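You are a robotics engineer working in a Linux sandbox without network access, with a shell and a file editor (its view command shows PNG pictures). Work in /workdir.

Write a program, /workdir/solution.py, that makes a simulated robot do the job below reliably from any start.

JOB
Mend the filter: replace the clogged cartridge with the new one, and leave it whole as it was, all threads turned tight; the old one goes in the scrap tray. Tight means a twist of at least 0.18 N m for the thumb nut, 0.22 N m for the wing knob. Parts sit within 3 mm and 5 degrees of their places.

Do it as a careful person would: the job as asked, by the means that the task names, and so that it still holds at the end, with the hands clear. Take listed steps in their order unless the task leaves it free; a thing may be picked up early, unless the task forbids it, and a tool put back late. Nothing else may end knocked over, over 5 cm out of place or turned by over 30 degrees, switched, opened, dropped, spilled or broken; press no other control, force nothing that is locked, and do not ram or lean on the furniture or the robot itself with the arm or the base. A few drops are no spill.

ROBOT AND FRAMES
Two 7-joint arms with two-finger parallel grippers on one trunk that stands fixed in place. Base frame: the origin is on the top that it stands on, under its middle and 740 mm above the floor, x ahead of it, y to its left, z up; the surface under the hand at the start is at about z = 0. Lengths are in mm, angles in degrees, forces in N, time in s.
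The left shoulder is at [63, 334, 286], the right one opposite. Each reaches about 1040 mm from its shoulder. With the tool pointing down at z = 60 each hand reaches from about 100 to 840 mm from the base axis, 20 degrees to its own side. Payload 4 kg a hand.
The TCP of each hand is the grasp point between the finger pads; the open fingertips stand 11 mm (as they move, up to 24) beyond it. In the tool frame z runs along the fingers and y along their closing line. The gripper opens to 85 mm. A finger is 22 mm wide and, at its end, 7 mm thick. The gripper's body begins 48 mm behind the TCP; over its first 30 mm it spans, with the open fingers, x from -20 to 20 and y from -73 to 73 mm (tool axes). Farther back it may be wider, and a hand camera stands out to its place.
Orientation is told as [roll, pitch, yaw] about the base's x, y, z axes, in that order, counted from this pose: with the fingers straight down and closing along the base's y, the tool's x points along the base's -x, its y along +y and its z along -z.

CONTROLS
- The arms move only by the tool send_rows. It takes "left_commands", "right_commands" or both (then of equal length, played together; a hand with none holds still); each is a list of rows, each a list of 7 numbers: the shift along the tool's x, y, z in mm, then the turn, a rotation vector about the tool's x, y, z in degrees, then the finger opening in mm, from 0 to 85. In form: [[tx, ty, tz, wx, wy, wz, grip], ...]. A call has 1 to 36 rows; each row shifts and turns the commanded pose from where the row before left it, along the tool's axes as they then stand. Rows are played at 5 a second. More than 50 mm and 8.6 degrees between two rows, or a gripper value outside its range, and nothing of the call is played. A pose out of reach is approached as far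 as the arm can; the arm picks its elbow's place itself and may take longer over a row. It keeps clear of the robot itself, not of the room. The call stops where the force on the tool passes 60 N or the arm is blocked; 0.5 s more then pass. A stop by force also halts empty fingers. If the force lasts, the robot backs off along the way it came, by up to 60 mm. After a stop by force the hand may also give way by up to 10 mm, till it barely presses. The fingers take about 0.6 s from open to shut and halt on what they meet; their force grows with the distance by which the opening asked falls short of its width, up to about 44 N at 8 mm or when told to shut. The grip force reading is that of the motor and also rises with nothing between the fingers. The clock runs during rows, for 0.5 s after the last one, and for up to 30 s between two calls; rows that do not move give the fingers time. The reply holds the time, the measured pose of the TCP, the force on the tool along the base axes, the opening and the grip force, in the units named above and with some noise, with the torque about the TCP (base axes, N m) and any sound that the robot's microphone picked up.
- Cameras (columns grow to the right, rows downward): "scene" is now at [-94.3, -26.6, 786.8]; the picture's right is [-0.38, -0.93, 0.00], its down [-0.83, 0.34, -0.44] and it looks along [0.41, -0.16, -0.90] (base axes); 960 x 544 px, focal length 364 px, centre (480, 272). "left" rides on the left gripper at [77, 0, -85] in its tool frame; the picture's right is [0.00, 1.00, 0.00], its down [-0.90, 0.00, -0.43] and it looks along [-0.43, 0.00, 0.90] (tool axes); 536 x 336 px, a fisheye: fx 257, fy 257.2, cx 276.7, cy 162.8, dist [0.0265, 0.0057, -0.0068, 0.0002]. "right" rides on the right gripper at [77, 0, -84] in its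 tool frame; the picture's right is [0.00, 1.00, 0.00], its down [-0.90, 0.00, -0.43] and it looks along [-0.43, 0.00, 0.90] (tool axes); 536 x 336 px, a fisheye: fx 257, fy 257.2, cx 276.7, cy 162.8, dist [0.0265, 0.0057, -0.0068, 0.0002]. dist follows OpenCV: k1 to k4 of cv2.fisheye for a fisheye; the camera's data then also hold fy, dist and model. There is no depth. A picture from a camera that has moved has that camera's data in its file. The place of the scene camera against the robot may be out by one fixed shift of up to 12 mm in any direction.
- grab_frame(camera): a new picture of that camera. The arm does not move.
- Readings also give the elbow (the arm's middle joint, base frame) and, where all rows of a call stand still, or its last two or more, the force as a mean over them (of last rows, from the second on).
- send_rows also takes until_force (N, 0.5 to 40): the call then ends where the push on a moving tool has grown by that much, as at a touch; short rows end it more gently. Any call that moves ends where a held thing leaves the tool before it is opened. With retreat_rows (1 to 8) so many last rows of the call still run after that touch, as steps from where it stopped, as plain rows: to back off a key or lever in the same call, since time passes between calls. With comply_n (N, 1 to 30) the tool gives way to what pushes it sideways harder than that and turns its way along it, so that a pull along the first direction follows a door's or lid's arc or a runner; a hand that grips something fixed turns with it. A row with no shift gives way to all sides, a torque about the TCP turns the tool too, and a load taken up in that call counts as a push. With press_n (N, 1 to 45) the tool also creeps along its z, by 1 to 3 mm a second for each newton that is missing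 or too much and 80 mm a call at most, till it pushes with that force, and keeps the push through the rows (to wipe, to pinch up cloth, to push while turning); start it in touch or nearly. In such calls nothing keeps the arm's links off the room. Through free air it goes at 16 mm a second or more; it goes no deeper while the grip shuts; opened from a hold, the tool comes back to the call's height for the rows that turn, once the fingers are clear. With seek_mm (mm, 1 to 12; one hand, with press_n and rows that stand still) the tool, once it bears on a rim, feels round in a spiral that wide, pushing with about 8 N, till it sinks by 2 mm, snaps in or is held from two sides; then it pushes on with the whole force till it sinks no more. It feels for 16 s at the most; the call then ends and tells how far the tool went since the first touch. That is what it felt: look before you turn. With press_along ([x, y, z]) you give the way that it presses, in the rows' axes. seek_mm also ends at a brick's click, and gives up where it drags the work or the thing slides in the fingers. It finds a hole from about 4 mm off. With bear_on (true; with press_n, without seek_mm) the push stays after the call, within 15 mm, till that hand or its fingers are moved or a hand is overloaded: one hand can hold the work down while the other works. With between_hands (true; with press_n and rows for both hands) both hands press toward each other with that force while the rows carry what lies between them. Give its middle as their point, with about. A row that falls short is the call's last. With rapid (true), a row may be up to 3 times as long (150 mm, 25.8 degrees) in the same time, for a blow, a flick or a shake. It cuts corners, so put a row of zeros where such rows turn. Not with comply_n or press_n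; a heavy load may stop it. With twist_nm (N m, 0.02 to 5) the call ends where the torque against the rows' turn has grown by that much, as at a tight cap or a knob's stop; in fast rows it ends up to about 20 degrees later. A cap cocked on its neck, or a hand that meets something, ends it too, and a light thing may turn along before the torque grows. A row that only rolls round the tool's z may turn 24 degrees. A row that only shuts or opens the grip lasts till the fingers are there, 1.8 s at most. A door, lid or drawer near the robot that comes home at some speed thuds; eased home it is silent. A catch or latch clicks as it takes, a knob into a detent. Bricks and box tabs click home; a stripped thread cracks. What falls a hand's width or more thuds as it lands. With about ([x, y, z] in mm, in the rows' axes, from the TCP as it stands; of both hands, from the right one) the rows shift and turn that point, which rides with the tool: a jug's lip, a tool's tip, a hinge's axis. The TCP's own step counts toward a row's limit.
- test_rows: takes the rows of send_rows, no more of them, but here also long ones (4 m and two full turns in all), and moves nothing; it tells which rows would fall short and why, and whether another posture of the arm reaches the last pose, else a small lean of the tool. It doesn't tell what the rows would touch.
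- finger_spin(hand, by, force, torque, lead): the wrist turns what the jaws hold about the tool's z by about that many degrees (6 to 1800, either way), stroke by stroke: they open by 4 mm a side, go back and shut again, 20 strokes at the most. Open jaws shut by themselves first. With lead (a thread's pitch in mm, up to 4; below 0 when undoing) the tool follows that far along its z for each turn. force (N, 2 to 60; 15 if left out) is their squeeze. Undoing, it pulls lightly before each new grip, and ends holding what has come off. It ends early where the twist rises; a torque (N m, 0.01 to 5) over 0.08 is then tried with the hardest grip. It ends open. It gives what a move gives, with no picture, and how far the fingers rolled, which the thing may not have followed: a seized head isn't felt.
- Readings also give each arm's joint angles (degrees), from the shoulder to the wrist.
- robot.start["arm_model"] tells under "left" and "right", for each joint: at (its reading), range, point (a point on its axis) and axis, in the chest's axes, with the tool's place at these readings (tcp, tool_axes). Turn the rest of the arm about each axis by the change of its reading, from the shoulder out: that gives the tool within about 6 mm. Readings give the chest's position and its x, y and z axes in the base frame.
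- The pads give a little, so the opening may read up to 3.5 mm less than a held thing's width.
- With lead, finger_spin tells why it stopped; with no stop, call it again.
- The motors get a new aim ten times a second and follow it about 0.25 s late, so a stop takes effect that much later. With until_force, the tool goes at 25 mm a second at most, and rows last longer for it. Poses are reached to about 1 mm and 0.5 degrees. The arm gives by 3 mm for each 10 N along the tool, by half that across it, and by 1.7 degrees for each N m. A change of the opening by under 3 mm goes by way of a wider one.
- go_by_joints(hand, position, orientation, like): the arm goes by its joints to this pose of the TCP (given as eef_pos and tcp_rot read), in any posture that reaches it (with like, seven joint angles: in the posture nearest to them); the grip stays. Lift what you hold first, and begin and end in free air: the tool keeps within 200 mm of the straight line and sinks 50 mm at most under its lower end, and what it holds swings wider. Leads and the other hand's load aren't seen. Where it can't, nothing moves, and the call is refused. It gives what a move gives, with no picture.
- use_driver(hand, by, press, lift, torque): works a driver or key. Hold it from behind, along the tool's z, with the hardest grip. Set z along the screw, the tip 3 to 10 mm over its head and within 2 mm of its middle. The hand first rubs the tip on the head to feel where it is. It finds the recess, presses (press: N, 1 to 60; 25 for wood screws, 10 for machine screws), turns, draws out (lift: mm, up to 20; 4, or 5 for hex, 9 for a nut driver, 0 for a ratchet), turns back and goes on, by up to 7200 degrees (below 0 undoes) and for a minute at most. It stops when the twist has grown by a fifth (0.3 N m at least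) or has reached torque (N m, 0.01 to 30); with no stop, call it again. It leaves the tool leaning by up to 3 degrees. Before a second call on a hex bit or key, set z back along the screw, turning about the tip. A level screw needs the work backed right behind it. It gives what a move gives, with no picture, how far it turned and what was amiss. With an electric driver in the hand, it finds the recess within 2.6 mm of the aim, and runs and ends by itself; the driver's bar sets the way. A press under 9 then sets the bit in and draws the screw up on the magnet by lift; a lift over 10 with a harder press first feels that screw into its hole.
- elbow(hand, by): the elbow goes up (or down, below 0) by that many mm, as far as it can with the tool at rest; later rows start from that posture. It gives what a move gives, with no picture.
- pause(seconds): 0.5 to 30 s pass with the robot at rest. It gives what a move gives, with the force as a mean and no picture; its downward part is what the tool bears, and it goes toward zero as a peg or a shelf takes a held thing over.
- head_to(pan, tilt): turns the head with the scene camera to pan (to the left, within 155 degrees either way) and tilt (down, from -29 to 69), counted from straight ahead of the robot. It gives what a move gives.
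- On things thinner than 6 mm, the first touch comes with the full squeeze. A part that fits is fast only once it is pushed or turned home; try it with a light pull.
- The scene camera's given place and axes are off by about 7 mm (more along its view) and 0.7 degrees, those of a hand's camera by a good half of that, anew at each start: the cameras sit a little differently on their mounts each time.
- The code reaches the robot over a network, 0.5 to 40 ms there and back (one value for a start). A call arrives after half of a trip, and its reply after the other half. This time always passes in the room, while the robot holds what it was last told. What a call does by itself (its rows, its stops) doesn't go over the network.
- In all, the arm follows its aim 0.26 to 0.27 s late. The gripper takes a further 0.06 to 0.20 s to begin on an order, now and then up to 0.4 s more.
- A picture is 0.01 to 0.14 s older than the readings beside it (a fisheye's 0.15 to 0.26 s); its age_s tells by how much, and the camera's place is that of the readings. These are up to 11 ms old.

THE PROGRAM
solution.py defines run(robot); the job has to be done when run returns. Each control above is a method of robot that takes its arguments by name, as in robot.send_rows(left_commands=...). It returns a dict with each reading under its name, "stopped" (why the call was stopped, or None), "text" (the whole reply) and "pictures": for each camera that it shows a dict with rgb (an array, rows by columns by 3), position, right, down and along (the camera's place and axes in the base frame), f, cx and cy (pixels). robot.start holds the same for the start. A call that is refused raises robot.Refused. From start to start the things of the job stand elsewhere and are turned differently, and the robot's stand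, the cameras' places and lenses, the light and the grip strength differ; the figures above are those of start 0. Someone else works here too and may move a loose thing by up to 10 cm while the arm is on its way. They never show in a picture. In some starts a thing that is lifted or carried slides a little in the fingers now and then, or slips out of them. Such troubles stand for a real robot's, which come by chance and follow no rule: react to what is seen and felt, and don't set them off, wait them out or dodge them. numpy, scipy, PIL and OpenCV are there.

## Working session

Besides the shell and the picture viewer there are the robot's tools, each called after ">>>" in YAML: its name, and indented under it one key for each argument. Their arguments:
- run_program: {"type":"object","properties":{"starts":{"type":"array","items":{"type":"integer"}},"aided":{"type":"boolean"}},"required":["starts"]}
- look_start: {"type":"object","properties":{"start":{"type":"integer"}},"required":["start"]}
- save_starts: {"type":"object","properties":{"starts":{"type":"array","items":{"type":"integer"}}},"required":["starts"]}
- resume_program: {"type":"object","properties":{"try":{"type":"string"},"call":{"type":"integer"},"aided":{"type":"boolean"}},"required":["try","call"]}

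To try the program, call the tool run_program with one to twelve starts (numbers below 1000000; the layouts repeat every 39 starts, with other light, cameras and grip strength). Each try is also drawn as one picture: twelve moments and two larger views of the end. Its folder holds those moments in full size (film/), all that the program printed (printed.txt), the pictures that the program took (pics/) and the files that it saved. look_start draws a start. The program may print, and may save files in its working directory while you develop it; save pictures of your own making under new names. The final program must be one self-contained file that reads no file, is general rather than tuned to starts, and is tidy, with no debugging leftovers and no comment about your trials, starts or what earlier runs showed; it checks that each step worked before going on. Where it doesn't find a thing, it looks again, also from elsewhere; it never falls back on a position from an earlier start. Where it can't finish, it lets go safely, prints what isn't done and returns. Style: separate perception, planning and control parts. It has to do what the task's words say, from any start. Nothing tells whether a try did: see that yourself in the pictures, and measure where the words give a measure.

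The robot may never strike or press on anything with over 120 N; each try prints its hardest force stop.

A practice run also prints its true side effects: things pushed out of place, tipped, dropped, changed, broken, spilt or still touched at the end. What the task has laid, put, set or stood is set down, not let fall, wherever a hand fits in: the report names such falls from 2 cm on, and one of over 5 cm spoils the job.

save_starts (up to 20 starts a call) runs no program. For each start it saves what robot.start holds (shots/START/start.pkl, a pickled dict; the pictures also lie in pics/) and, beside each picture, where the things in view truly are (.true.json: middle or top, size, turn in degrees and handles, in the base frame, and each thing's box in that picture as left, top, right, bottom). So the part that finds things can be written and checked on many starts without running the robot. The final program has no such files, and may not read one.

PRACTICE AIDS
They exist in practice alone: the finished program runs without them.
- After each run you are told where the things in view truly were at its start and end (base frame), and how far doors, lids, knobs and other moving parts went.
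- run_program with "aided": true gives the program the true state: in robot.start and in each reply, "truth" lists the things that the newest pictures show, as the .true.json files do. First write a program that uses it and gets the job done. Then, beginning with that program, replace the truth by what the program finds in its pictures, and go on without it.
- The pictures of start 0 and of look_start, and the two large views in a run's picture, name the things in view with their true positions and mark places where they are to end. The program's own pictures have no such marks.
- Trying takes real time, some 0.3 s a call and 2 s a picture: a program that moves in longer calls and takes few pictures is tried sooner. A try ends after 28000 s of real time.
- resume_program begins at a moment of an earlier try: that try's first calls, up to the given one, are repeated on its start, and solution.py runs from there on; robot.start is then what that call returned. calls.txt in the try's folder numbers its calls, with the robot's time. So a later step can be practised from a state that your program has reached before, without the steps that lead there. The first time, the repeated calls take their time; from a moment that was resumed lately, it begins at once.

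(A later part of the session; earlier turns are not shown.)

```bash
cd /workdir; cat src/d_control.py
```

```text
# ======================================================================================
# Control
# ======================================================================================

class Link:
    """The robot, and the newest of each of its readings."""

    def __init__(self, robot):
        self.robot, self.reading = robot, dict(robot.start)

    def call(self, control, **arguments):
        try:
            reply = getattr(self.robot, control)(**arguments)
        except self.robot.Refused as refusal:
            raise NoWay(f"{control} was refused: {refusal}") from refusal
        self.reading.update(reply)
        return reply


class Hand:
    """Moves one arm and its fingers. Rows count from the commanded pose, which `aim` keeps track of."""

    STEP, TURN, ROLL, ROWS = 40.0, 7.5, 22.5, 36
    UP = [0.0, -5.0, 0.0, 60.0, 0.0, 85.0, 0.0]     # joint angles: the elbow upright, the hand high over the table

    def __init__(self, link, side):
        self.link, self.side = link, side
        self.kinematics = Kinematics(link.reading, side)
        self.aim = self.place
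        self.opening = 85.0
        self.holding = None
        self.held = None    # the place of the held part in the tool's frame

    def _read(self, name):
        return np.array(self.link.reading[f"{self.side}_{name}"], float)

    position = property(lambda self: self._read("eef_pos"))
    force = property(lambda self: self._read("contact_force"))
    torque = property(lambda self: self._read("wrist_torque"))
    joints = property(lambda self: self._read("joint angles"))
    gap = property(lambda self: float(self._read("finger_gap")))
    place = property(lambda self: Place(self.position, turn("xyz", self._read("tcp_rot")) @ tool_axes(0, 0)))
    pose = property(lambda self: self.aim.tool_pose)

    def balls(self):
        return np.vstack([self.kinematics.balls(self.joints[None])[1][0], self.kinematics.base_balls()])

    def hold(self, part, place):
        self.holding, self.held = part, self.place.inverse @ place

    def load(self):
        """Points of the held part and of the fingertips, in the tool's frame."""
        if not self.holding:
            return None
        points = np.vstack([self.holding.points[::2], np.outer([0, 1, 2], self.holding.middle)])
        return np.vstack([self.held.put(points), rectangle(11, self.gap / 2, finger_tip(self.gap), 1)])

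    def hang(self, lean):
        """How far the held part, or a fingertip, is under the TCP at this lean."""
        return -(self.load() @ tool_axes(0, lean)[2]).min()

    def still(self, count=1):
        return [[0.0] * 6 + [self.opening]] * count

    def rows_through(self, poses):
        last, rows = self.aim, []
        for pose in poses:
            place = Place.of_tool(pose)
            spin = Rotation.from_matrix(last.axes.T @ place.axes).as_rotvec(degrees=True)
            rows.append([*map(float, (place.origin - last.origin) @ last.axes), *map(float, spin), self.opening])
            last = place
        return rows

    def roll_rows(self, yaw_by, rise=0.0, rate=ROLL):
        count = int(np.ceil(abs(yaw_by) / rate - 0.02))
        return [[0.0, 0.0, float(-rise / count), 0.0, 0.0, float(-yaw_by / count), self.opening] for _ in range(count)]

    def grip_rows(self, opening):
        self.opening = float(opening)
        return self.still()

    def played(self, rows, stopped):
        """Moves the aim on by the rows; after a stop or a shortfall it begins anew where the tool is."""
        for row in rows:
            self.aim = self.aim.nudged(np.array(row[:6]))
        shift, angle = self.aim.apart(self.place)
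        if stopped or shift > 7 or angle > 3.5:
            self.aim = self.place

    def send(self, rows, **limits):
        """Plays the rows; tells whether something stopped them."""
        stopped = self.link.call("send_rows", **{f"{self.side}_commands": rows}, **limits)["stopped"]
        self.played(rows, stopped or "press_n" in limits)
        if self.holding and ("left the tool" in (stopped or "") or self.gap < 8):
            part, self.holding = self.holding, None
            raise Lost(f"the {part.name} slipped from the fingers")
        return bool(stopped)

    def path(self, waypoints, step, angle=TURN):
        """Poses from here through the waypoints."""
        here = self.pose
        here[3] = waypoints[0][3] + wrap(here[3] - waypoints[0][3])
        return densify(np.array([here, *waypoints]), step, angle)

    def follow(self, waypoints, step=STEP):
        """Goes through free air, and slows down at the end."""
        poses = self.path(waypoints, step)
        if len(poses) > 1:
            poses = np.vstack([poses[:-1], poses[-1] + np.outer([0.4, 0.12, 0], poses[-2] - poses[-1])])
        for _ in range(len(poses) // self.ROWS + 4):
            if self.send(self.rows_through(poses[:self.ROWS])):
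                raise NoWay(f"the {self.side} arm was stopped on its way")
            last, poses = poses[:self.ROWS][-1], poses[self.ROWS:]
            if np.abs(wrap(self.pose - last)).max() > 0.5:
                poses = np.vstack([self.path([last], step / 2, self.TURN / 2), poses])
            elif not len(poses):
                return
        raise NoWay(f"the {self.side} arm fell short of its aim")

    def settle(self, pose, within=0.6):
        """In free air: goes to the pose, and takes up what the move leaves over."""
        goal = Place.of_tool(pose)
        if max(goal.apart(self.aim)) > 0.3:
            self.send(self.rows_through(self.path([pose], 8, 4)))
        for _ in range(3):
            shift, angle = goal.apart(self.place)
            if shift < within and angle < max(within, 0.8):
                return
            self.aim = self.place
            self.send(self.rows_through(self.path([pose], 8, 4)))

    def feel(self, pose, force):
        """Goes slowly to the pose; tells whether it met something on the way."""
        poses = self.path([pose], 4)
        return any(self.send(self.rows_through(poses[first:first + self.ROWS]), until_force=force)
                   for first in range(0, len(poses), self.ROWS))

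    def seek_down(self, width):
        """Feels round for the hole under the held part, and pushes it in."""
        self.send(self.still(4), press_n=8, seek_mm=width, press_along=[float(value) for value in -self.aim.axes[2]])

    def grip(self, opening):
        self.holding = None
        self.send(self.grip_rows(opening))

    def raise_elbow(self):
        if abs(self.kinematics.elbow_swing(self.joints[None])[0]) > 80 and abs(self.joints[6]) < 130:
            self.link.call("elbow", hand=self.side, by=400)

    def rise(self, z, step=STEP):
        if self.position[2] < z - 1:
            self.follow([raised(self.pose, z)], step)

    def stand_up(self):
        """Takes the arm out of the way, into a posture from which it moves with ease."""
        with contextlib.suppress(NoWay):
            self.rise(World.UNKNOWN_TOP + 75)
        tcp, axes, _, _ = self.kinematics.forward(np.array([self.UP]))
        angles = Rotation.from_matrix(axes[0] @ tool_axes(0, 0).T).as_euler("xyz", degrees=True)
        with contextlib.suppress(NoWay):
            self.link.call("go_by_joints", hand=self.side, position=tcp[0].tolist(), orientation=angles.tolist(),
                           like=self.UP)
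        self.aim = self.place


class Eyes:
    """Takes pictures, with the cameras' errors taken out and the robot masked."""

    def __init__(self, link, hands):
        self.link, self.hands = link, hands
        self.mount = np.zeros(6)

    def _grab(self, camera):
        return self.link.call("grab_frame", camera=camera)["pictures"][camera]

    def scene(self):
        view = View(self._grab("scene"))
        balls = np.vstack([stand_balls(), *(hand.balls() for hand in self.hands)])
        return Picture(view, view.behind(balls + [0, 0, 0, 8]))

    def from_hand(self, hand):
        self.link.call("pause", seconds=0.5)
        view = View(self._grab(hand.side), self.mount)
        others = [other.balls() for other in self.hands if other is not hand]
        hidden = view.behind(np.vstack([stand_balls(), hand.kinematics.base_balls(), *others]))
        hidden |= view.covered(finger_solids(hand.gap), hand.place, 2)
        if hand.holding:
            hidden |= view.covered(hand.holding.solids, hand.place @ hand.held, 8)
        return Picture(view, hidden | view.beyond_lens())


class Job:
    """Takes the filter apart, swaps the cartridge and builds it up again."""

    MOVES = 20      # at the most, for one step of the job

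    def __init__(self, robot):
        self.link = Link(robot)
        self.hands = [Hand(self.link, side) for side in ("left", "right")]
        self.eyes = Eyes(self.link, self.hands)
        self.world = World()
        self.hand = self.planner = None
        self.failed_poses = []

    def steps(self):
        world = self.world
        return [("find the filter", self.survey),
                ("take off the wing knob", lambda: self.bring(KNOB, self.park, world.is_parked)),
                ("take off the bowl", lambda: self.bring(BOWL, self.park, world.is_parked)),
                ("take off the thumb nut", lambda: self.bring(NUT, self.park, world.is_parked)),
                ("put the clogged cartridge in the scrap tray", self.discard),
                ("fit the new cartridge", lambda: self.bring(NEW, self.put_on, world.is_fitted)),
                ("turn the thumb nut tight", lambda: self.bring(NUT, self.put_on, world.is_fitted)),
                ("fit the bowl", lambda: self.bring(BOWL, self.put_on, world.is_fitted)),
                ("turn the wing knob tight", lambda: self.bring(KNOB, self.put_on, world.is_fitted)),
                ("draw back", lambda: self.hand.stand_up())]

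    def bring(self, part, put, is_done):
        """Does what comes next for the part, wherever it has got to, till it is where it belongs."""
        hand, world = self.hand, self.world
        for _ in range(self.MOVES):
            try:
                if hand.holding:
                    put(part)
                elif part not in world.places:
                    self.search(part)
                    if not (is_done(part) or world.on_rod(part)):
                        self.recover(part)
                elif is_done(part):
                    return
                elif world.on_rod(part):
                    self.take_off(part)
                else:
                    self.pick_up(part)
            except Lost as loss:
                print(f"  {loss}")
                world.lose(part, hand.position[:2])
                hand.grip(part.opening)
                hand.rise(TRAVEL, 20)
            except NoWay as hindrance:
                print(f"  {hindrance}")
                if not hand.holding:
                    hand.stand_up()
        raise Trouble(f"the {part.name} could not be brought to its place")

    def discard(self):
        self.find(TRAY)
        self.bring(OLD, self.scrap, self.world.is_scrapped)

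    def let_go(self):
        """After a failure: sets down what is held and takes the hand away."""
        hand = self.hand
        if hand.holding:
            self.park(hand.holding)
        hand.grip(max(hand.opening, min(hand.gap + 12, 85)))
        hand.stand_up()

    # ---- getting about ----

    def planner_for(self, hand):
        others = [other.balls() for other in self.hands if other is not hand]
        return Planner(hand.kinematics, self.world, np.vstack([stand_balls(), *others]))

    def go_over(self, ends, hover=0.0, without=(), penalties=None, limit=Planner.UNFIT):
        """Brings the hand over the best of the end poses, an empty one to the height `hover`. Gives that end."""
        hand = self.hand
        penalties = 8 * np.abs(ends[:, 4] - ends[0, 4]) if penalties is None else penalties
        for failed in self.failed_poses:
            alike = np.abs(np.c_[ends[:, :3] - failed[:3], wrap(ends[:, 3:] - failed[3:])]) < [20, 20, 20, 25, 12]
            penalties = penalties + 400 * alike.all(1)
        if not hand.holding:
            hand.raise_elbow()
        route, cost = self.planner.route(hand.joints, hand.pose, ends, without, penalties, hand.load())
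        print(f"  route to {np.round(route[-1])} cost {cost:.0f}", route[:, 2].round() if hand.holding else '')
        if cost > limit:
            raise NoWay("there is no safe way for the arm")
        if hand.holding:
            hand.rise(route[1, 2], 12)
        way = route[2:-1] if hand.holding else [*route[:-1], raised(route[-1], max(hover, route[-1, 2]))]
        try:
            hand.follow(way)
        except NoWay:
            self.failed_poses.append(route[-1])
            raise
        hand.settle(way[-1], 1.5)
        return route[-1]

    def view(self, spot, close=False, shunned=()):
        """A picture of the spot from a yaw unlike the shunned ones; None if the arm cannot get there."""
        hand = self.hand
        ends, penalties = viewpoints(hand.pose, spot, self.world.table, close)
        fresh = (np.abs(wrap(ends[:, [3]] - shunned)) > 70).all(1)
        try:
            self.go_over(ends[fresh], penalties=penalties[fresh], limit=Planner.RISKY)
        except NoWay:
            return None
        return self.eyes.from_hand(hand)

    # ---- finding things ----

    def survey(self):
        """Finds the filter, the tray and the new cartridge, and chooses the arm that does the job."""
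        world = self.world
        for hand in self.hands:
            hand.stand_up()
        for pan in (0, 45, -45, 90, -90):
            self.link.call("head_to", pan=pan, tilt=60)
            scene = self.eyes.scene()
            found = scene.find_filter()
            if found:
                break
        else:
            raise Trouble("the filter is nowhere in sight")
        self.note_filter(found, found.yaw)
        self.map_table(scene)
        self.hand = min(self.hands, key=lambda hand: self.planner_for(hand).job_cost(hand.joints, hand.pose))
        self.planner = self.planner_for(self.hand)
        self.calibrate()
        scene.view.position += world.filter.origin - found.origin
        self.map_table(scene)
        for part in (TRAY, NEW):
            if part not in world.places:
                self.find(part)
        world.table = TableMap(scene, world.things(), world.filter.xy)

    def note_filter(self, place, knob_yaw):
        self.world.filter = place
        self.world.places = {part: Place.upright(place.xy, part.seat, knob_yaw) for part in (OLD, NUT, BOWL, KNOB)}

    def map_table(self, scene):
        """Maps the table, with the tray and the new cartridge where they are seen to stand free on it."""
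        world = self.world
        world.table = None
        for part in (TRAY, NEW):
            finder = Finder(part, [scene], world.things())
            for place, score in finder.ranked(finder.guesses(world.may_rest_at), Finder.ON_TABLE, 0.5):
                table = TableMap(scene, world.things() + [(part, place)], world.filter.xy)
< truncated lines 340-351 >
...r self.world.filter
        hand.follow([np.r_[guess.xy, pose[2:]]])
        end = self.planner.stroke_end(hand.joints, hand.pose, 1)
        for yaw_by in (end - hand.pose[3], -180, 90):
            hand.send(hand.roll_rows(yaw_by) + hand.still())
            pictures.append(self.eyes.from_hand(hand))
        self.go_over(approaches(hand.pose, [*guess.xy, 190], (OLD.lean,)), without=(FILTER,))
        pictures.append(self.eyes.from_hand(hand))
        place, knob, self.eyes.mount, quality = calibrate(pictures, guess)
        print(f"  filter {place.xy.round(2)} knob {knob.yaw:.1f} mount {self.eyes.mount.round(2)} {quality:.2f}")
        if quality < 0.4:
            raise Trouble("the filter could not be made out from close by")
        self.note_filter(place, knob.yaw)

    def look(self, part, within):
        """Looks for a part that should stand on the table under the hand. If it does not, it is lost."""
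        world = self.world
        thought = Place.upright(world.places[part].xy, 0.0, world.places[part].yaw)
        finder = Finder(part, [self.eyes.from_hand(self.hand)], world.things(part))
        guesses = finder.guesses(lambda point: np.linalg.norm(point - thought.origin) < within)
        fits = finder.ranked([thought, *guesses], Finder.ON_TABLE, 0.0)
        print(f"  hand: {part.name}", [(place.xy.round(1), round(score, 2)) for place, score in fits[:2]])
        if fits[0][1] < 0.55:
            return world.lose(part)
        world.places[part] = fits[0][0]
        return fits[0][0]

    def glances(self, centre):
        """Wide pictures of a spot, and then of the table all round it."""
        around = centre + 250 * heading(np.arange(0, 360, 60.0))
        return filter(None, map(self.view, [centre, *around[self.world.table.open_radius(around) > -60]]))

    def find(self, part):
        """Finds a thing that stands on the table, from where it is thought to be or from the filter."""
        world = self.world
        thought = [world.places[part]] if part in world.places else []
        for picture in self.glances((thought or [world.filter])[0].xy):
            finder = Finder(part, [picture], world.things(part))
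            fits = finder.ranked(thought + finder.guesses(world.may_rest_at), Finder.ON_TABLE, 0.0)
            print(f"  find: {part.name}", [(place.xy.round(1), round(score, 2)) for place, score in fits[:3]])
            if fits and fits[0][1] > (0.5 if part is TRAY else 0.75):
                world.places[part] = fits[0][0]
                return
        raise Trouble(f"the {part.name} is nowhere in sight")

    def sightings(self, part):
        """Spots where a lost part may be: where it last was, then where wide pictures show its like."""
        world = self.world
        centre = world.last_known[part]
        yield centre
        for picture in self.glances(centre):
            finder = Finder(part, [picture], world.things(), alike_only=True)
            fits = finder.ranked(finder.guesses(world.may_rest_at, toppled=True), Finder.ANYHOW, 0.4)
            print(f"  glance: {part.name}", [(place.xy.round(), round(score, 2)) for place, score in fits[:4]])
            yield from (place.put(part.middle)[:2] for place, _ in fits[:6])
        yield world.filter.xy

    def search(self, part):
        self.hand.opening, inspected = 85.0, []
        for spot in self.sightings(part):
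            if all(np.linalg.norm(spot - other) > 40 for other in inspected):
                inspected.append(spot)
                if self.inspect(part, spot):
                    return
        raise Trouble(f"the {part.name} is nowhere in sight")

    def inspect(self, part, spot):
        """Looks at a spot from three sides; tells whether the part is there, and notes how it lies."""
        world, pictures, yaws = self.world, [], []
        while len(pictures) < 3 and (picture := self.view(spot, True, yaws)):
            pictures.append(picture)
            yaws.append(self.hand.pose[3])
        if not pictures:
            return False
        fits = locate(part, pictures, spot, world.things(), world.may_rest_at)
        print(f"  inspect: {part.name}", [(place.put(part.middle).round(), round(place.tilt), round(score, 2)) for place, score in fits[:6]])
        if fits and fits[0][1] > 0.55:
            world.places[part] = fits[0][0]
        return part in world.places

    # ---- handling parts ----

    def grasp(self, part, pose, place, widths):
        """Goes down round the part and shuts the fingers; tells whether they hold something that wide."""
        hand, opening = self.hand, self.hand.opening
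        blocked = hand.feel(pose, 10)
        if not blocked:
            hand.settle(pose)
        if hand.position[2] < pose[2] + 5:
            hand.grip(0)
            if widths[0] < hand.gap < widths[1]:
                hand.hold(part, place)
                del self.world.places[part]
                return True
        self.failed_poses.append(pose)
        hand.grip(opening)
        hand.rise(TRAVEL, 20)
        self.world.lose(part)
        return False

    def lift(self):
        hand = self.hand
        if hand.feel(raised(hand.pose, hand.pose[2] + 30), 18):
            raise Lost(f"the {hand.holding.name} is caught")

    def pick_up(self, part):
        """Takes a part that stands on the table, after a look from above and one from close by."""
        hand, thought = self.hand, self.world.places[part]
        hand.opening = max(part.opening, 66.0)
        pose = self.go_over(usual_grasps(hand.pose, part, thought), max(125, part.grip + 60), (part,))

        def aim(place, z):
            yaw = pose[3] + (wrap(place.yaw - pose[3], part.period) if part.period else 0.0)
            return np.array([*place.xy, z, yaw, part.lean])

        place = self.look(part, 150)
        if place is None or np.linalg.norm(place.xy - thought.xy) > 25:
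            return
        near = aim(place, part.height + 28)
        hand.follow([raised(near, hand.pose[2]), near])
        hand.settle(near, 1.0)
        place = self.look(part, 12)
        if place and np.linalg.norm(place.xy - near[:2]) < 8:
            hand.opening = part.opening
            hand.settle(aim(place, near[2]))
            self.grasp(part, aim(place, part.grip), place, (part.width - 4, part.width + 4))

    def recover(self, part):
        """Takes a part that lies anyhow. Unless that gives the usual hold, it stands the part up."""
        hand, place = self.hand, self.world.places[part]
        ends, penalties, hand.opening = recovering_grasps(hand.pose, part, place)
        pose = self.go_over(ends, TRAVEL, (part,), penalties)
        near = raised(pose, pose[2] + 50)
        hand.follow([near], 25)
        hand.settle(near)
        if self.grasp(part, pose, place, (10, 70)):
            self.lift()
            if place.tilt > 5 or pose[4] != part.lean:
                self.park(part, releasing_lean(part, righting_lean(place, pose)))

    def set_down(self, pose):
        """Lowers the held part till it bears, and lets go; tells whether it got down as far as the pose."""
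        hand, part = self.hand, self.hand.holding
        hand.feel(raised(pose, pose[2] - 10), 4)
        arrived = hand.position[2] < pose[2] + 14
        if arrived:
            hand.grip(min(hand.gap + 14, 85))
        else:
            self.failed_poses.append(pose)
        hand.rise(max(pose[2] + 45, part.height + 30), 20)
        return arrived

    def park(self, part, lean=None):
        """Stands the held part on a bare spot of the table."""
        hand, lean = self.hand, part.lean if lean is None else lean
        for _ in range(4):
            ends = self.planner.parking(hand.joints, hand.pose, part, hand.hang(lean), lean, hand.load(),
                                        [pose[:2] for pose in self.failed_poses])
            pose = self.go_over(ends)
            middle = (Place.of_tool(pose) @ hand.held).put(part.middle)
            if self.set_down(pose):
                self.world.places[part] = Place.upright(middle, 0.0, pose[3])
                return
        raise Trouble(f"there is no bare spot for the {part.name}")

    def scrap(self, part):
        """Sets the held part down in the tray, and looks whether the tray was where it was thought to be."""
        hand, world = self.hand, self.world
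        tray = world.places[TRAY]
        ends = approaches(hand.pose, [*tray.xy, TRAY_FLOOR + part.grip], TRAY_LEANS, tray.yaw, TRAY.period)
        pose = self.go_over(ends, without=(TRAY,))
        if self.set_down(raised(pose, TRAY_FLOOR + hand.hang(pose[4]))):
            world.places[part] = Place.upright(pose, TRAY_FLOOR)
        self.find(TRAY)
        if part in world.places and not world.is_scrapped(part):
            world.lose(part)

    def take_off(self, part):
        """Takes a part off the rod."""
        hand, world = self.hand, self.world
        place = Place.upright(world.filter.xy, max(world.places[part].z, part.seat), world.places[part].yaw)
        hand.opening = part.opening
        pose = self.go_over(usual_grasps(hand.pose, part, place), 180, (FILTER,))
        near = raised(pose, place.z + part.height + 26)
        hand.follow([near], 25)
        hand.settle(near)
        if self.grasp(part, pose, place, (part.width - 4, part.width + 4)):
            world.tight.discard(part)
            if part.pitch:
                self.unscrew(part, place.z - part.seat)
            self.lift()

    def put_on(self, part):
        """Brings the held part over the rod and down to its place, and turns it tight if it has a thread."""
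        hand, world = self.hand, self.world
        hang = hand.hang(part.lean)
        foot = hand.held.origin * [1, 0, 1]
        ends = approaches(hand.pose, [*world.filter.xy, part.seat + part.travel], (part.lean,), point=foot)
        pose = self.go_over(ends, without=(FILTER,))
        near = raised(pose, part.entry + hang + 10)
        hand.follow([near], 15)
        hand.settle(near)
        hand.feel(raised(pose, pose[2] - 5), 5)
        print(f"  {part.name} stops {hand.position[2] - pose[2]:.1f} over its place")
        if hand.position[2] > pose[2] + 1.5:
            hand.seek_down(6)
            print(f"  {part.name} stops {hand.position[2] - pose[2]:.1f} over its place")
        proud = hand.position[2] - pose[2]
        if proud > 6.5:
            self.lift()
            self.park(part)
            return
        sure = self.screw_on(part) if part.pitch else proud < 2.5
        hand.grip(part.opening)
        hand.rise(180, 25)
        world.places[part] = Place.upright(world.filter.xy, part.seat, hand.pose[3])
        if not sure:
            world.lose(part)

    # ---- threads ----

    def regrip(self, part, risen, end, way):
        """Lets go, centres on the rod and goes back half a turn if need be.
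        Gives the rows that grip again, and how far the stroke then has to go."""
        hand = self.hand
        hand.holding = None
        z = part.seat + part.grip + np.clip(risen, 0, part.travel)
        centred = np.array([*self.world.filter.xy, z, hand.pose[3], 0.0])
        to_go = wrap(way * (end - centred[3]) - 90) + 90
        back = Planner.STROKE if to_go < 70 else 0.0
        hand.send(hand.grip_rows(part.opening) + hand.rows_through([centred]) + hand.roll_rows(-way * back))
        hand.aim.origin += 0.7 * (hand.position - hand.aim.origin)
        centred[3] = hand.pose[3]
        return hand.rows_through([centred]) + hand.grip_rows(0), to_go + back

    def check_grip(self, part):
        if abs(self.hand.gap - part.width) > 5:
            raise Lost(f"the fingers do not hold the {part.name}")

    def unscrew(self, part, risen):
        """Half turns with a light pull, till the part follows the pull."""
        hand = self.hand
        end = self.planner.stroke_end(hand.joints, hand.pose, 1)
        hand.holding, rows, to_go = None, [], max(end - hand.pose[3], 20.0)
        for _ in range(round(2 * part.travel / part.pitch) + 10):
            lead = part.pitch * to_go / 360
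            risen += lead
            pull = 2.5 * min(to_go / 180, 1) if risen > 0.7 * part.travel else 0.0
            hand.send(rows + hand.roll_rows(to_go, lead + pull) + hand.still(3 if pull else 0))
            self.check_grip(part)
            print(f"  risen {risen:.2f} z {hand.position[2]} F {hand.force} gap {hand.gap}")
            if pull and hand.force[2] > -3 and not hand.feel(raised(hand.pose, hand.pose[2] + 7), 7):
                hand.hold(part, Place.upright(hand.position, hand.position[2] - part.grip, hand.pose[3]))
                return
            rows, to_go = self.regrip(part, risen, end, 1)
        raise Trouble(f"the {part.name} does not come off its thread")

    def screw_on(self, part):
        """Half turns down the thread till the twist rises; tells whether the part came home and is tight."""
        hand, risen, jams = self.hand, part.travel, 0
        end = self.planner.stroke_end(hand.joints, hand.pose, -1)
        for _ in range(round(2 * part.travel / part.pitch) + 10):
            rows, to_go = self.regrip(part, risen, end, -1)
            yaw = hand.pose[3]
            rows += hand.roll_rows(-to_go, -part.pitch * to_go / 360 - 0.8, 12 if risen < part.pitch else Hand.ROLL)
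            met = hand.send(rows, twist_nm=0.2)
            self.check_grip(part)
            risen -= part.pitch * (wrap(yaw - hand.pose[3] - 120) + 120) / 360
            print(f"  left {risen:.2f} z {hand.position[2]} F {hand.force} T {hand.torque} gap {hand.gap} {met}")
            if met and risen > 1.2 * part.pitch:
                jams += 1
                if jams == 3:
                    break
            elif met and self.tighten(part, end):
                self.world.tight.add(part)
                return True
        return False

    def tighten(self, part, end):
        """With a fresh grip, turns slowly on to twice the twist that is asked for."""
        hand = self.hand
        hand.send(self.regrip(part, 0.0, end, -1)[0] + hand.still(3))
        self.check_grip(part)
        yaw = hand.pose[3]
        missing = float(np.clip(2 * part.twist - hand.torque[2], 1.2 * part.twist, 2.6 * part.twist))
        stopped = hand.send(hand.roll_rows(-66, 0, 2) + hand.still(3), twist_nm=missing)
        print(f"  tight {stopped} {missing:.2f} after {wrap(yaw - hand.pose[3]):.0f} gap {hand.gap}", hand.torque)
        return stopped or abs(hand.torque[2]) > 1.5 * part.twist


def run(robot):
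    job = Job(robot)
    steps = job.steps()
    for index, (name, step) in enumerate(steps):
        print(f"{name} ({job.link.reading['clock']:.0f} s)")
        try:
            step()
        except Trouble as trouble:
            print(f"Stopped: {trouble}. Not done: {'; '.join(name for name, _ in steps[index:])}.")
            if job.hand:
                with contextlib.suppress(Trouble):
                    job.let_go()
            return
```

```bash
cd /workdir; sed -n 336,356p src/d_control.py; echo ------; cat src/c_plan.py
```

```text
        for part in (TRAY, NEW):
            finder = Finder(part, [scene], world.things())
            for place, score in finder.ranked(finder.guesses(world.may_rest_at), Finder.ON_TABLE, 0.5):
                table = TableMap(scene, world.things() + [(part, place)], world.filter.xy)
                print(f"  scene: {part.name}", place.xy.round(), round(score, 2), table.open_radius(place.xy))
                if table.open_radius(place.xy) > 55:
                    world.places[part] = place
                    break
        world.table = TableMap(scene, world.things(), world.filter.xy)

    def calibrate(self):
        """Looks at the filter from several sides, which gives its axis and the hand camera's error."""
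        hand = self.hand
        pose = self.go_over(approaches(hand.pose, [*self.world.filter.xy, 195]), 270, (FILTER,))
        pictures = [self.eyes.from_hand(hand)]
        guess = pictures[0].find_filter() or self.world.filter
        hand.follow([np.r_[guess.xy, pose[2:]]])
        end = self.planner.stroke_end(hand.joints, hand.pose, 1)
        for yaw_by in (end - hand.pose[3], -180, 90):
            hand.send(hand.roll_rows(yaw_by) + hand.still())
            pictures.append(self.eyes.from_hand(hand))
------


# ======================================================================================
# Planning
# ======================================================================================

class World:
    """What is known of the things. A part that is held, or lost, has no place."""

    UNKNOWN_TOP = 275.0

    def __init__(self):
        self.filter = None
        self.table = None
        self.places = {}
        self.last_known = {}
        self.tight = set()

    def lose(self, part, xy=None):
        place = self.places.pop(part, None)
        self.last_known[part] = place.xy if xy is None else xy

    def things(self, without=None):
        """Everything that is known, with its place."""
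        return [(FILTER, self.filter)] + [(part, place) for part, place in self.places.items() if part is not without]

    def on_rod(self, part):
        place = self.places[part]
        return np.linalg.norm(place.xy - self.filter.xy) < 5 and place.tilt < 8

    def is_fitted(self, part):
        seated = self.on_rod(part) and self.places[part].z < part.seat + 3
        return seated and (part in self.tight or not part.pitch)

    def is_parked(self, part):
        place = self.places[part]
        return place.tilt < 8 and place.z < 3 and self.distance(place.origin, (part,)) > part.radius + 20

    def is_scrapped(self, part):
        middle = self.places[TRAY].inverse.put(self.places[part].put(part.middle))
        return (np.abs(middle[:2]) < np.subtract(TRAY_SIDES, 15)).all() and middle[2] < TRAY.height

    def may_rest_at(self, point):
        """Whether a loose part can lie there: on the table, or higher up on the filter."""
        apart = np.linalg.norm(point[:2] - self.filter.xy)
        if point[2] > 0:
            return apart < HEAD_RADIUS + 10
        return apart < 650 and (self.table is None or self.table.open_radius(point[:2]) > -25)

    def blocks(self, without=()):
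        """Upright blocks with round corners: (place, half sides, corner radius, top).
        Leaving out the filter leaves out all that is on its rod, but not its plate and barbs."""
        blocks = [(self.filter, PLATE[:2], 0, 10), (self.filter, (97, 9), 0, 26)]
        if FILTER not in without:
            blocks += [(self.filter, (0, 0), HEAD_RADIUS, HEAD_TOP), (self.filter, (0, 0), 4, ROD_TOP)]
        for part, place in self.places.items():
            if part in without or FILTER in without and self.on_rod(part):
                continue
            points, middle = place.put(part.points), place.put(part.middle)
            radius = np.linalg.norm((points - middle)[:, :2], axis=1).max()
            shape = (TRAY_SIDES, 0) if part is TRAY else ((0, 0), radius)
            blocks.append((Place.upright(middle, 0, place.yaw), *shape, points[:, 2].max()))
        return blocks

    def _asides(self, points, without=()):
        """For each block, how far the points are beside it, and its top."""
        for place, halves, radius, top in self.blocks(without):
            beyond = np.abs((points - place.origin) @ place.axes)[..., :2] - halves
            yield np.linalg.norm(np.maximum(beyond, 0), axis=-1) + np.minimum(beyond.max(-1), 0) - radius, top

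    def distance(self, points, without=()):
        """From the points to the nearest thing on the table; below zero within one."""
        unknown = self.table.open_radius(points[..., :2]), self.UNKNOWN_TOP
        distances = []
        for aside, top in [unknown, *self._asides(points, without)]:
            above = points[..., 2] - top
            outside = np.hypot(np.maximum(aside, 0), np.maximum(above, 0))
            distances.append(outside + np.minimum(np.maximum(aside, above), 0))
        return np.min(distances, 0)

    def headroom(self, points, radii):
        """By how much balls must go up to pass over the table and the known things near them."""
        tops = [np.where(aside < radii + 22, top, 25.0) for aside, top in self._asides(points)]
        return np.max(tops, 0) + 20 + radii - points[..., 2]


TRAVEL = 190.0                                          # the height at which an empty hand gets about
TRAY_LEANS = (OLD.lean, OLD.lean + 10, OLD.lean + 20)   # leaning farther reaches farther
CLOSE_LOOK, WIDE_LOOK = (-48, 0, 176), (25, 0, 300)     # points of the tool's frame that its camera sees well


def raised(pose, z):
    return np.r_[pose[:2], z, pose[3:]]


def densify(routes, step, angle):
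    """Poses along routes (..., waypoints, 5), at most `step` mm and `angle` degrees apart."""
    poses = []
    for start, end in zip(np.moveaxis(routes, -2, 0), np.moveaxis(routes, -2, 0)[1:]):
        change = end - start
        count = max(np.linalg.norm(change[..., :3], axis=-1).max() / step,
                    np.linalg.norm(change[..., 3:], axis=-1).max() / angle)
        poses += [start + share * change for share in np.linspace(0, 1, int(np.ceil(count - 1e-6)) + 1)[1:]]
    return np.stack(poses or [routes[..., -1, :]], -2)


def approaches(here, goal, leans=(0,), yaw=0.0, period=0.0, point=(0, 0, 0)):
    """Poses that bring a point of the tool to the goal, at each lean and each yaw that fits."""
    first = here[3] + (wrap(yaw - here[3], period) if period else 0.0)
    yaws = first + np.arange(-360, 361, period or 15.0)
    yaws, leans = (grid.ravel() for grid in np.meshgrid(yaws[np.abs(yaws - here[3]) < 340], leans))
    return np.c_[goal - tool_axes(yaws, leans) @ np.array(point, float), yaws, leans]


def viewpoints(here, spot, table, close):
    """Poses from which the hand's camera sees a spot, and their penalties. The wrist is to stay over the table."""
    poses = approaches(here, [*spot, 20], (0, 20, 35, 50), point=WIDE_LOOK)
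    penalties = 8 * np.abs(poses[:, 4] - 35)
    if close:
        near = approaches(here, [*spot, 30], (0, 25, 45), point=CLOSE_LOOK)
        poses, penalties = np.vstack([near, poses]), np.r_[6 * near[:, 4], 400 + penalties]
    wrists = (poses[:, :3] - 200 * tool_axes(poses[:, 3], poses[:, 4])[..., 2])[:, :2]
    return poses, penalties + 2000 * ((table.open_radius(wrists) < 0) | (wrists[:, 0] < 0))


def usual_grasps(here, part, place):
    return approaches(here, [*place.xy, place.z + part.grip], (part.lean,), place.yaw, part.period)


def righting_lean(place, poses):
    """The lean at which a part, taken at these poses, comes upright."""
    axis = place.axes[:, 2]
    by = np.degrees(np.arctan2(-heading(poses[..., 3]) @ axis[:2], axis[2]))
    return poses[..., 4] + wrap(by - 30) + 30


def releasing_lean(part, righting):
    """As near to the righting lean as the table lets the hand come."""
    return np.clip(righting, -30, 65 if part.grip < 50 else 80)


def recovering_grasps(here, part, place):
    """Grasps for a part that lies anyhow, each one's penalty, and the opening that they need.
    The fingers close across the part's axis, so that a change of lean stands it up."""
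    toppled = place.tilt > 50
    height, width = part.handle if toppled else (part.grip, part.width)
    tip = finger_tip(width)
    yaw = place.yaw + 90 * toppled if part.period and abs(place.tilt - 90) > 60 else bearing(place.axes[:, 2])
    period = 180.0 if part.period or abs(place.tilt - 90) < 80 else 0.0
    poses = approaches(here, place.put([0, 0, height]), np.union1d([-40, -30, -15, 0, 15, 45, 60], [35]),
                       yaw, period, (0, 0, tip - 9 if toppled else 0))
    lean, ground = np.radians(poses[:, 4]), max(place.lowest(part.points), 0.0)
    poses[:, 2] = np.maximum(poses[:, 2], ground + 1.5 + tip * np.cos(lean) + 11 * np.abs(np.sin(lean)))
    righting = righting_lean(place, poses)
    if not toppled:
        return poses, 15 * np.abs(righting - part.lean), part.opening
    left_over = np.abs(righting - releasing_lean(part, righting))
    too_wide = (2 * part.radius > 85) * np.maximum(np.abs(righting) - 95, 0)
    return poses, 0.5 * np.abs(righting) + 8 * np.maximum(left_over - 15, 0) + 200 * too_wide, min(width + 26, 85)


class Planner:
    """Chooses among routes for one arm by following each with the arm's model."""

    UNFIT = 6000.0      # a route that costs more would hit something or leave the arm's reach
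    RISKY = 1200.0      # a route that costs more is not worth a picture
    STROKE = 180.0

    def __init__(self, kinematics, world, robot_balls):
        self.kinematics, self.world, self.robot_balls = kinematics, world, robot_balls

    def costs(self, joints, routes, without=()):
        """For each route: nearness to joint limits and obstacles, elbow swing, and turning time."""
        kinematics, count = self.kinematics, len(routes)
        joints = np.tile(joints, (count, 1))
        spare, clear, miss, swing = np.full(count, 99.0), np.full(count, 99.0), np.zeros(count), np.zeros(count)
        for poses in densify(routes, 45, 20).transpose(1, 0, 2):
            joints = kinematics.follow(kinematics.follow(joints, poses), poses)
            tcp, balls = kinematics.balls(joints)
            room = np.minimum(joints - kinematics.limits[:, 0], kinematics.limits[:, 1] - joints)
            bent_wrist = joints[:, 5] * np.sign(kinematics.zero[5]) + 5
            spare = np.minimum.reduce([spare, bent_wrist, (room * [1, 1, 1, 3, 1, 1.5, 1]).min(1)])
            miss = np.maximum(miss, np.linalg.norm(tcp - poses[:, :3], axis=1))
            clear = np.minimum(clear, self._clearance(balls, without))
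            swing = np.maximum(swing, np.abs(kinematics.elbow_swing(joints)))
        turning = np.abs(np.diff(routes[..., 3:], axis=1)).sum((1, 2))
        return (4 * np.maximum(20 - spare, 0) ** 2 + 0.5 * np.maximum(35 - clear, 0) ** 2
                + 60 * np.maximum(-clear, 0) + 200 * np.maximum(miss - 3, 0)
                + 0.01 * np.maximum(swing - 100, 0) ** 2 + 0.1 * turning
                + joints ** 2 @ [0.001, 0, 0.001, 0, 0.005, 0, 0.003])

    def joints_after(self, joints, route):
        joints = joints[None]
        for pose in densify(route, 20, 8):
            joints = self.kinematics.follow(self.kinematics.follow(joints, pose[None]), pose[None])
        return joints[0]

    def _clearance(self, balls, without):
        centres, radii, hand = balls[..., :3], balls[..., 3], len(Kinematics.HAND)
        gaps = [self.world.distance(centres, without) - radii, centres[:, 4:, 2] - radii[:, 4:] + 15]
        for own, others in ((balls, self.robot_balls), (balls[:, :hand], self.kinematics.base_balls())):
            between = np.linalg.norm(own[..., None, :3] - others[:, :3], axis=-1) - own[..., 3:] - others[:, 3]
            gaps.append(between.min(-1) - 10)
        return np.concatenate(gaps, 1).min(1)

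    def route(self, joints, here, ends, without=(), penalties=None, load=None):
        """The best way up, across, and down to one of the end poses, and its cost.
        Without penalties, the first of the ends has the lean that is liked best.
        A load, given as points in the tool's frame, is carried as low as the things on the way allow."""
        penalties = 8 * np.abs(ends[:, 4] - ends[0, 4]) if penalties is None else penalties
        count = 3 if load is None else 3 + int(np.linalg.norm(ends[:, :2] - here[:2], axis=1).max() / 30)
        floor = np.array([-np.inf, -np.inf, TRAVEL if load is None else 0.0, -np.inf, -np.inf])
        across = np.linspace(np.maximum(here, floor), np.maximum(ends, floor), count, axis=1)
        if abs(here[4]) + np.abs(ends[:, 4]).max() > 5:
            upright = across.copy()
            upright[..., 4] *= np.abs(np.linspace(-1, 1, count))
            across, ends, penalties = np.vstack([across, upright]), np.tile(ends, (2, 1)), np.tile(penalties, 2)
        if load is not None:
            balls = np.vstack([Kinematics.HAND, np.c_[load, np.zeros(len(load))]])
            centres = balls[:, :3] @ tool_axes(across[..., 3], across[..., 4]).swapaxes(-1, -2) + across[..., None, :3]
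            least = across[..., 2] + self.world.headroom(centres, balls[:, 3]).max(-1)
            across[..., 2] = np.maximum(across[..., 2], ndimage.maximum_filter1d(least, 3, axis=1))
        routes = np.concatenate([across, ends[:, None]], 1)
        costs = self.costs(joints, routes, without) + penalties
        return np.vstack([here, routes[costs.argmin()]]), costs.min()

    def stroke_end(self, joints, here, way):
        """The yaw at which half-turn strokes one way (+1 undoes) had best end."""
        ends = here[3] + way * np.arange(0, 1.2 * self.STROKE, 15.0)
        routes = np.array([[here] + [[*here[:3], end - way * back, 0] for back in (0, self.STROKE, self.STROKE / 2)]
                           for end in ends])
        return ends[self.costs(joints, routes, (FILTER,)).argmin()]

    def parking_spots(self, part):
        """Bare spots near the filter where the arm can work on the part from above, the best first."""
        world = self.world
        spots = np.vstack([world.filter.xy + radius * heading(np.arange(0, 360, 10.0))
                           for radius in np.arange(130, 460, 20)])
        low, high = (np.c_[spots, np.full(len(spots), z)] for z in (0.0, 85.0))
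        fixed = np.vstack([self.robot_balls, self.kinematics.base_balls()])
        fixed = fixed[fixed[:, 2] < 350]
        from_robot = (np.linalg.norm(spots[:, None] - fixed[:, :2], axis=-1) - fixed[:, 3]).min(1)
        reach = np.linalg.norm(spots - self.kinematics.shoulder[:2], axis=1)
        shortfalls = [part.radius + 55 - world.distance(low), part.radius + 70 - world.distance(high),
                      130 - from_robot, 130 - world.table.open_radius(spots), 330 - reach, reach - 640,
                      100 - spots[:, 0], 3 * (part.radius + 25 - world.table.bare_radius(spots))]
        costs = np.linalg.norm(spots - world.filter.xy, axis=1) + 4 * np.maximum(shortfalls, 0).sum(0)
        return spots[np.argsort(costs + 5000 * (shortfalls[0] > 25))]

    def parking(self, joints, here, part, z, lean, load, shunned):
        """The poses for setting the part down at the best spot that the arm gets to with ease."""
        tried, taken = [], list(shunned)
        for spot in self.parking_spots(part):
            if all(np.linalg.norm(spot - other) > 70 for other in taken):
                ends = approaches(here, [*spot, z], (lean,))
                tried.append((self.route(joints, here, ends, load=load)[1], ends))
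                taken.append(spot)
                if tried[-1][0] < 250 or len(tried) == 8:
                    break
        return min(tried, key=lambda pair: pair[0])[1]

    def job_cost(self, joints, here):
        """How hard it is for this arm to reach the filter, the tray and the new cartridge."""
        places = self.world.places
        route, total = self.route(joints, here, usual_grasps(here, NUT, places[NUT]), (FILTER,))
        joints, here = self.joints_after(joints, route), route[-1]
        total = 4 * total + self.route(joints, here, usual_grasps(here, OLD, places[OLD]), (FILTER,))[1]
        for part, leans in ((TRAY, TRAY_LEANS), (NEW, (NEW.lean,))):
            if part in places:
                ends = approaches(here, [*places[part].xy, NEW.grip], leans)
                total += self.route(joints, here, ends, (part, FILTER))[1]
        return total
```

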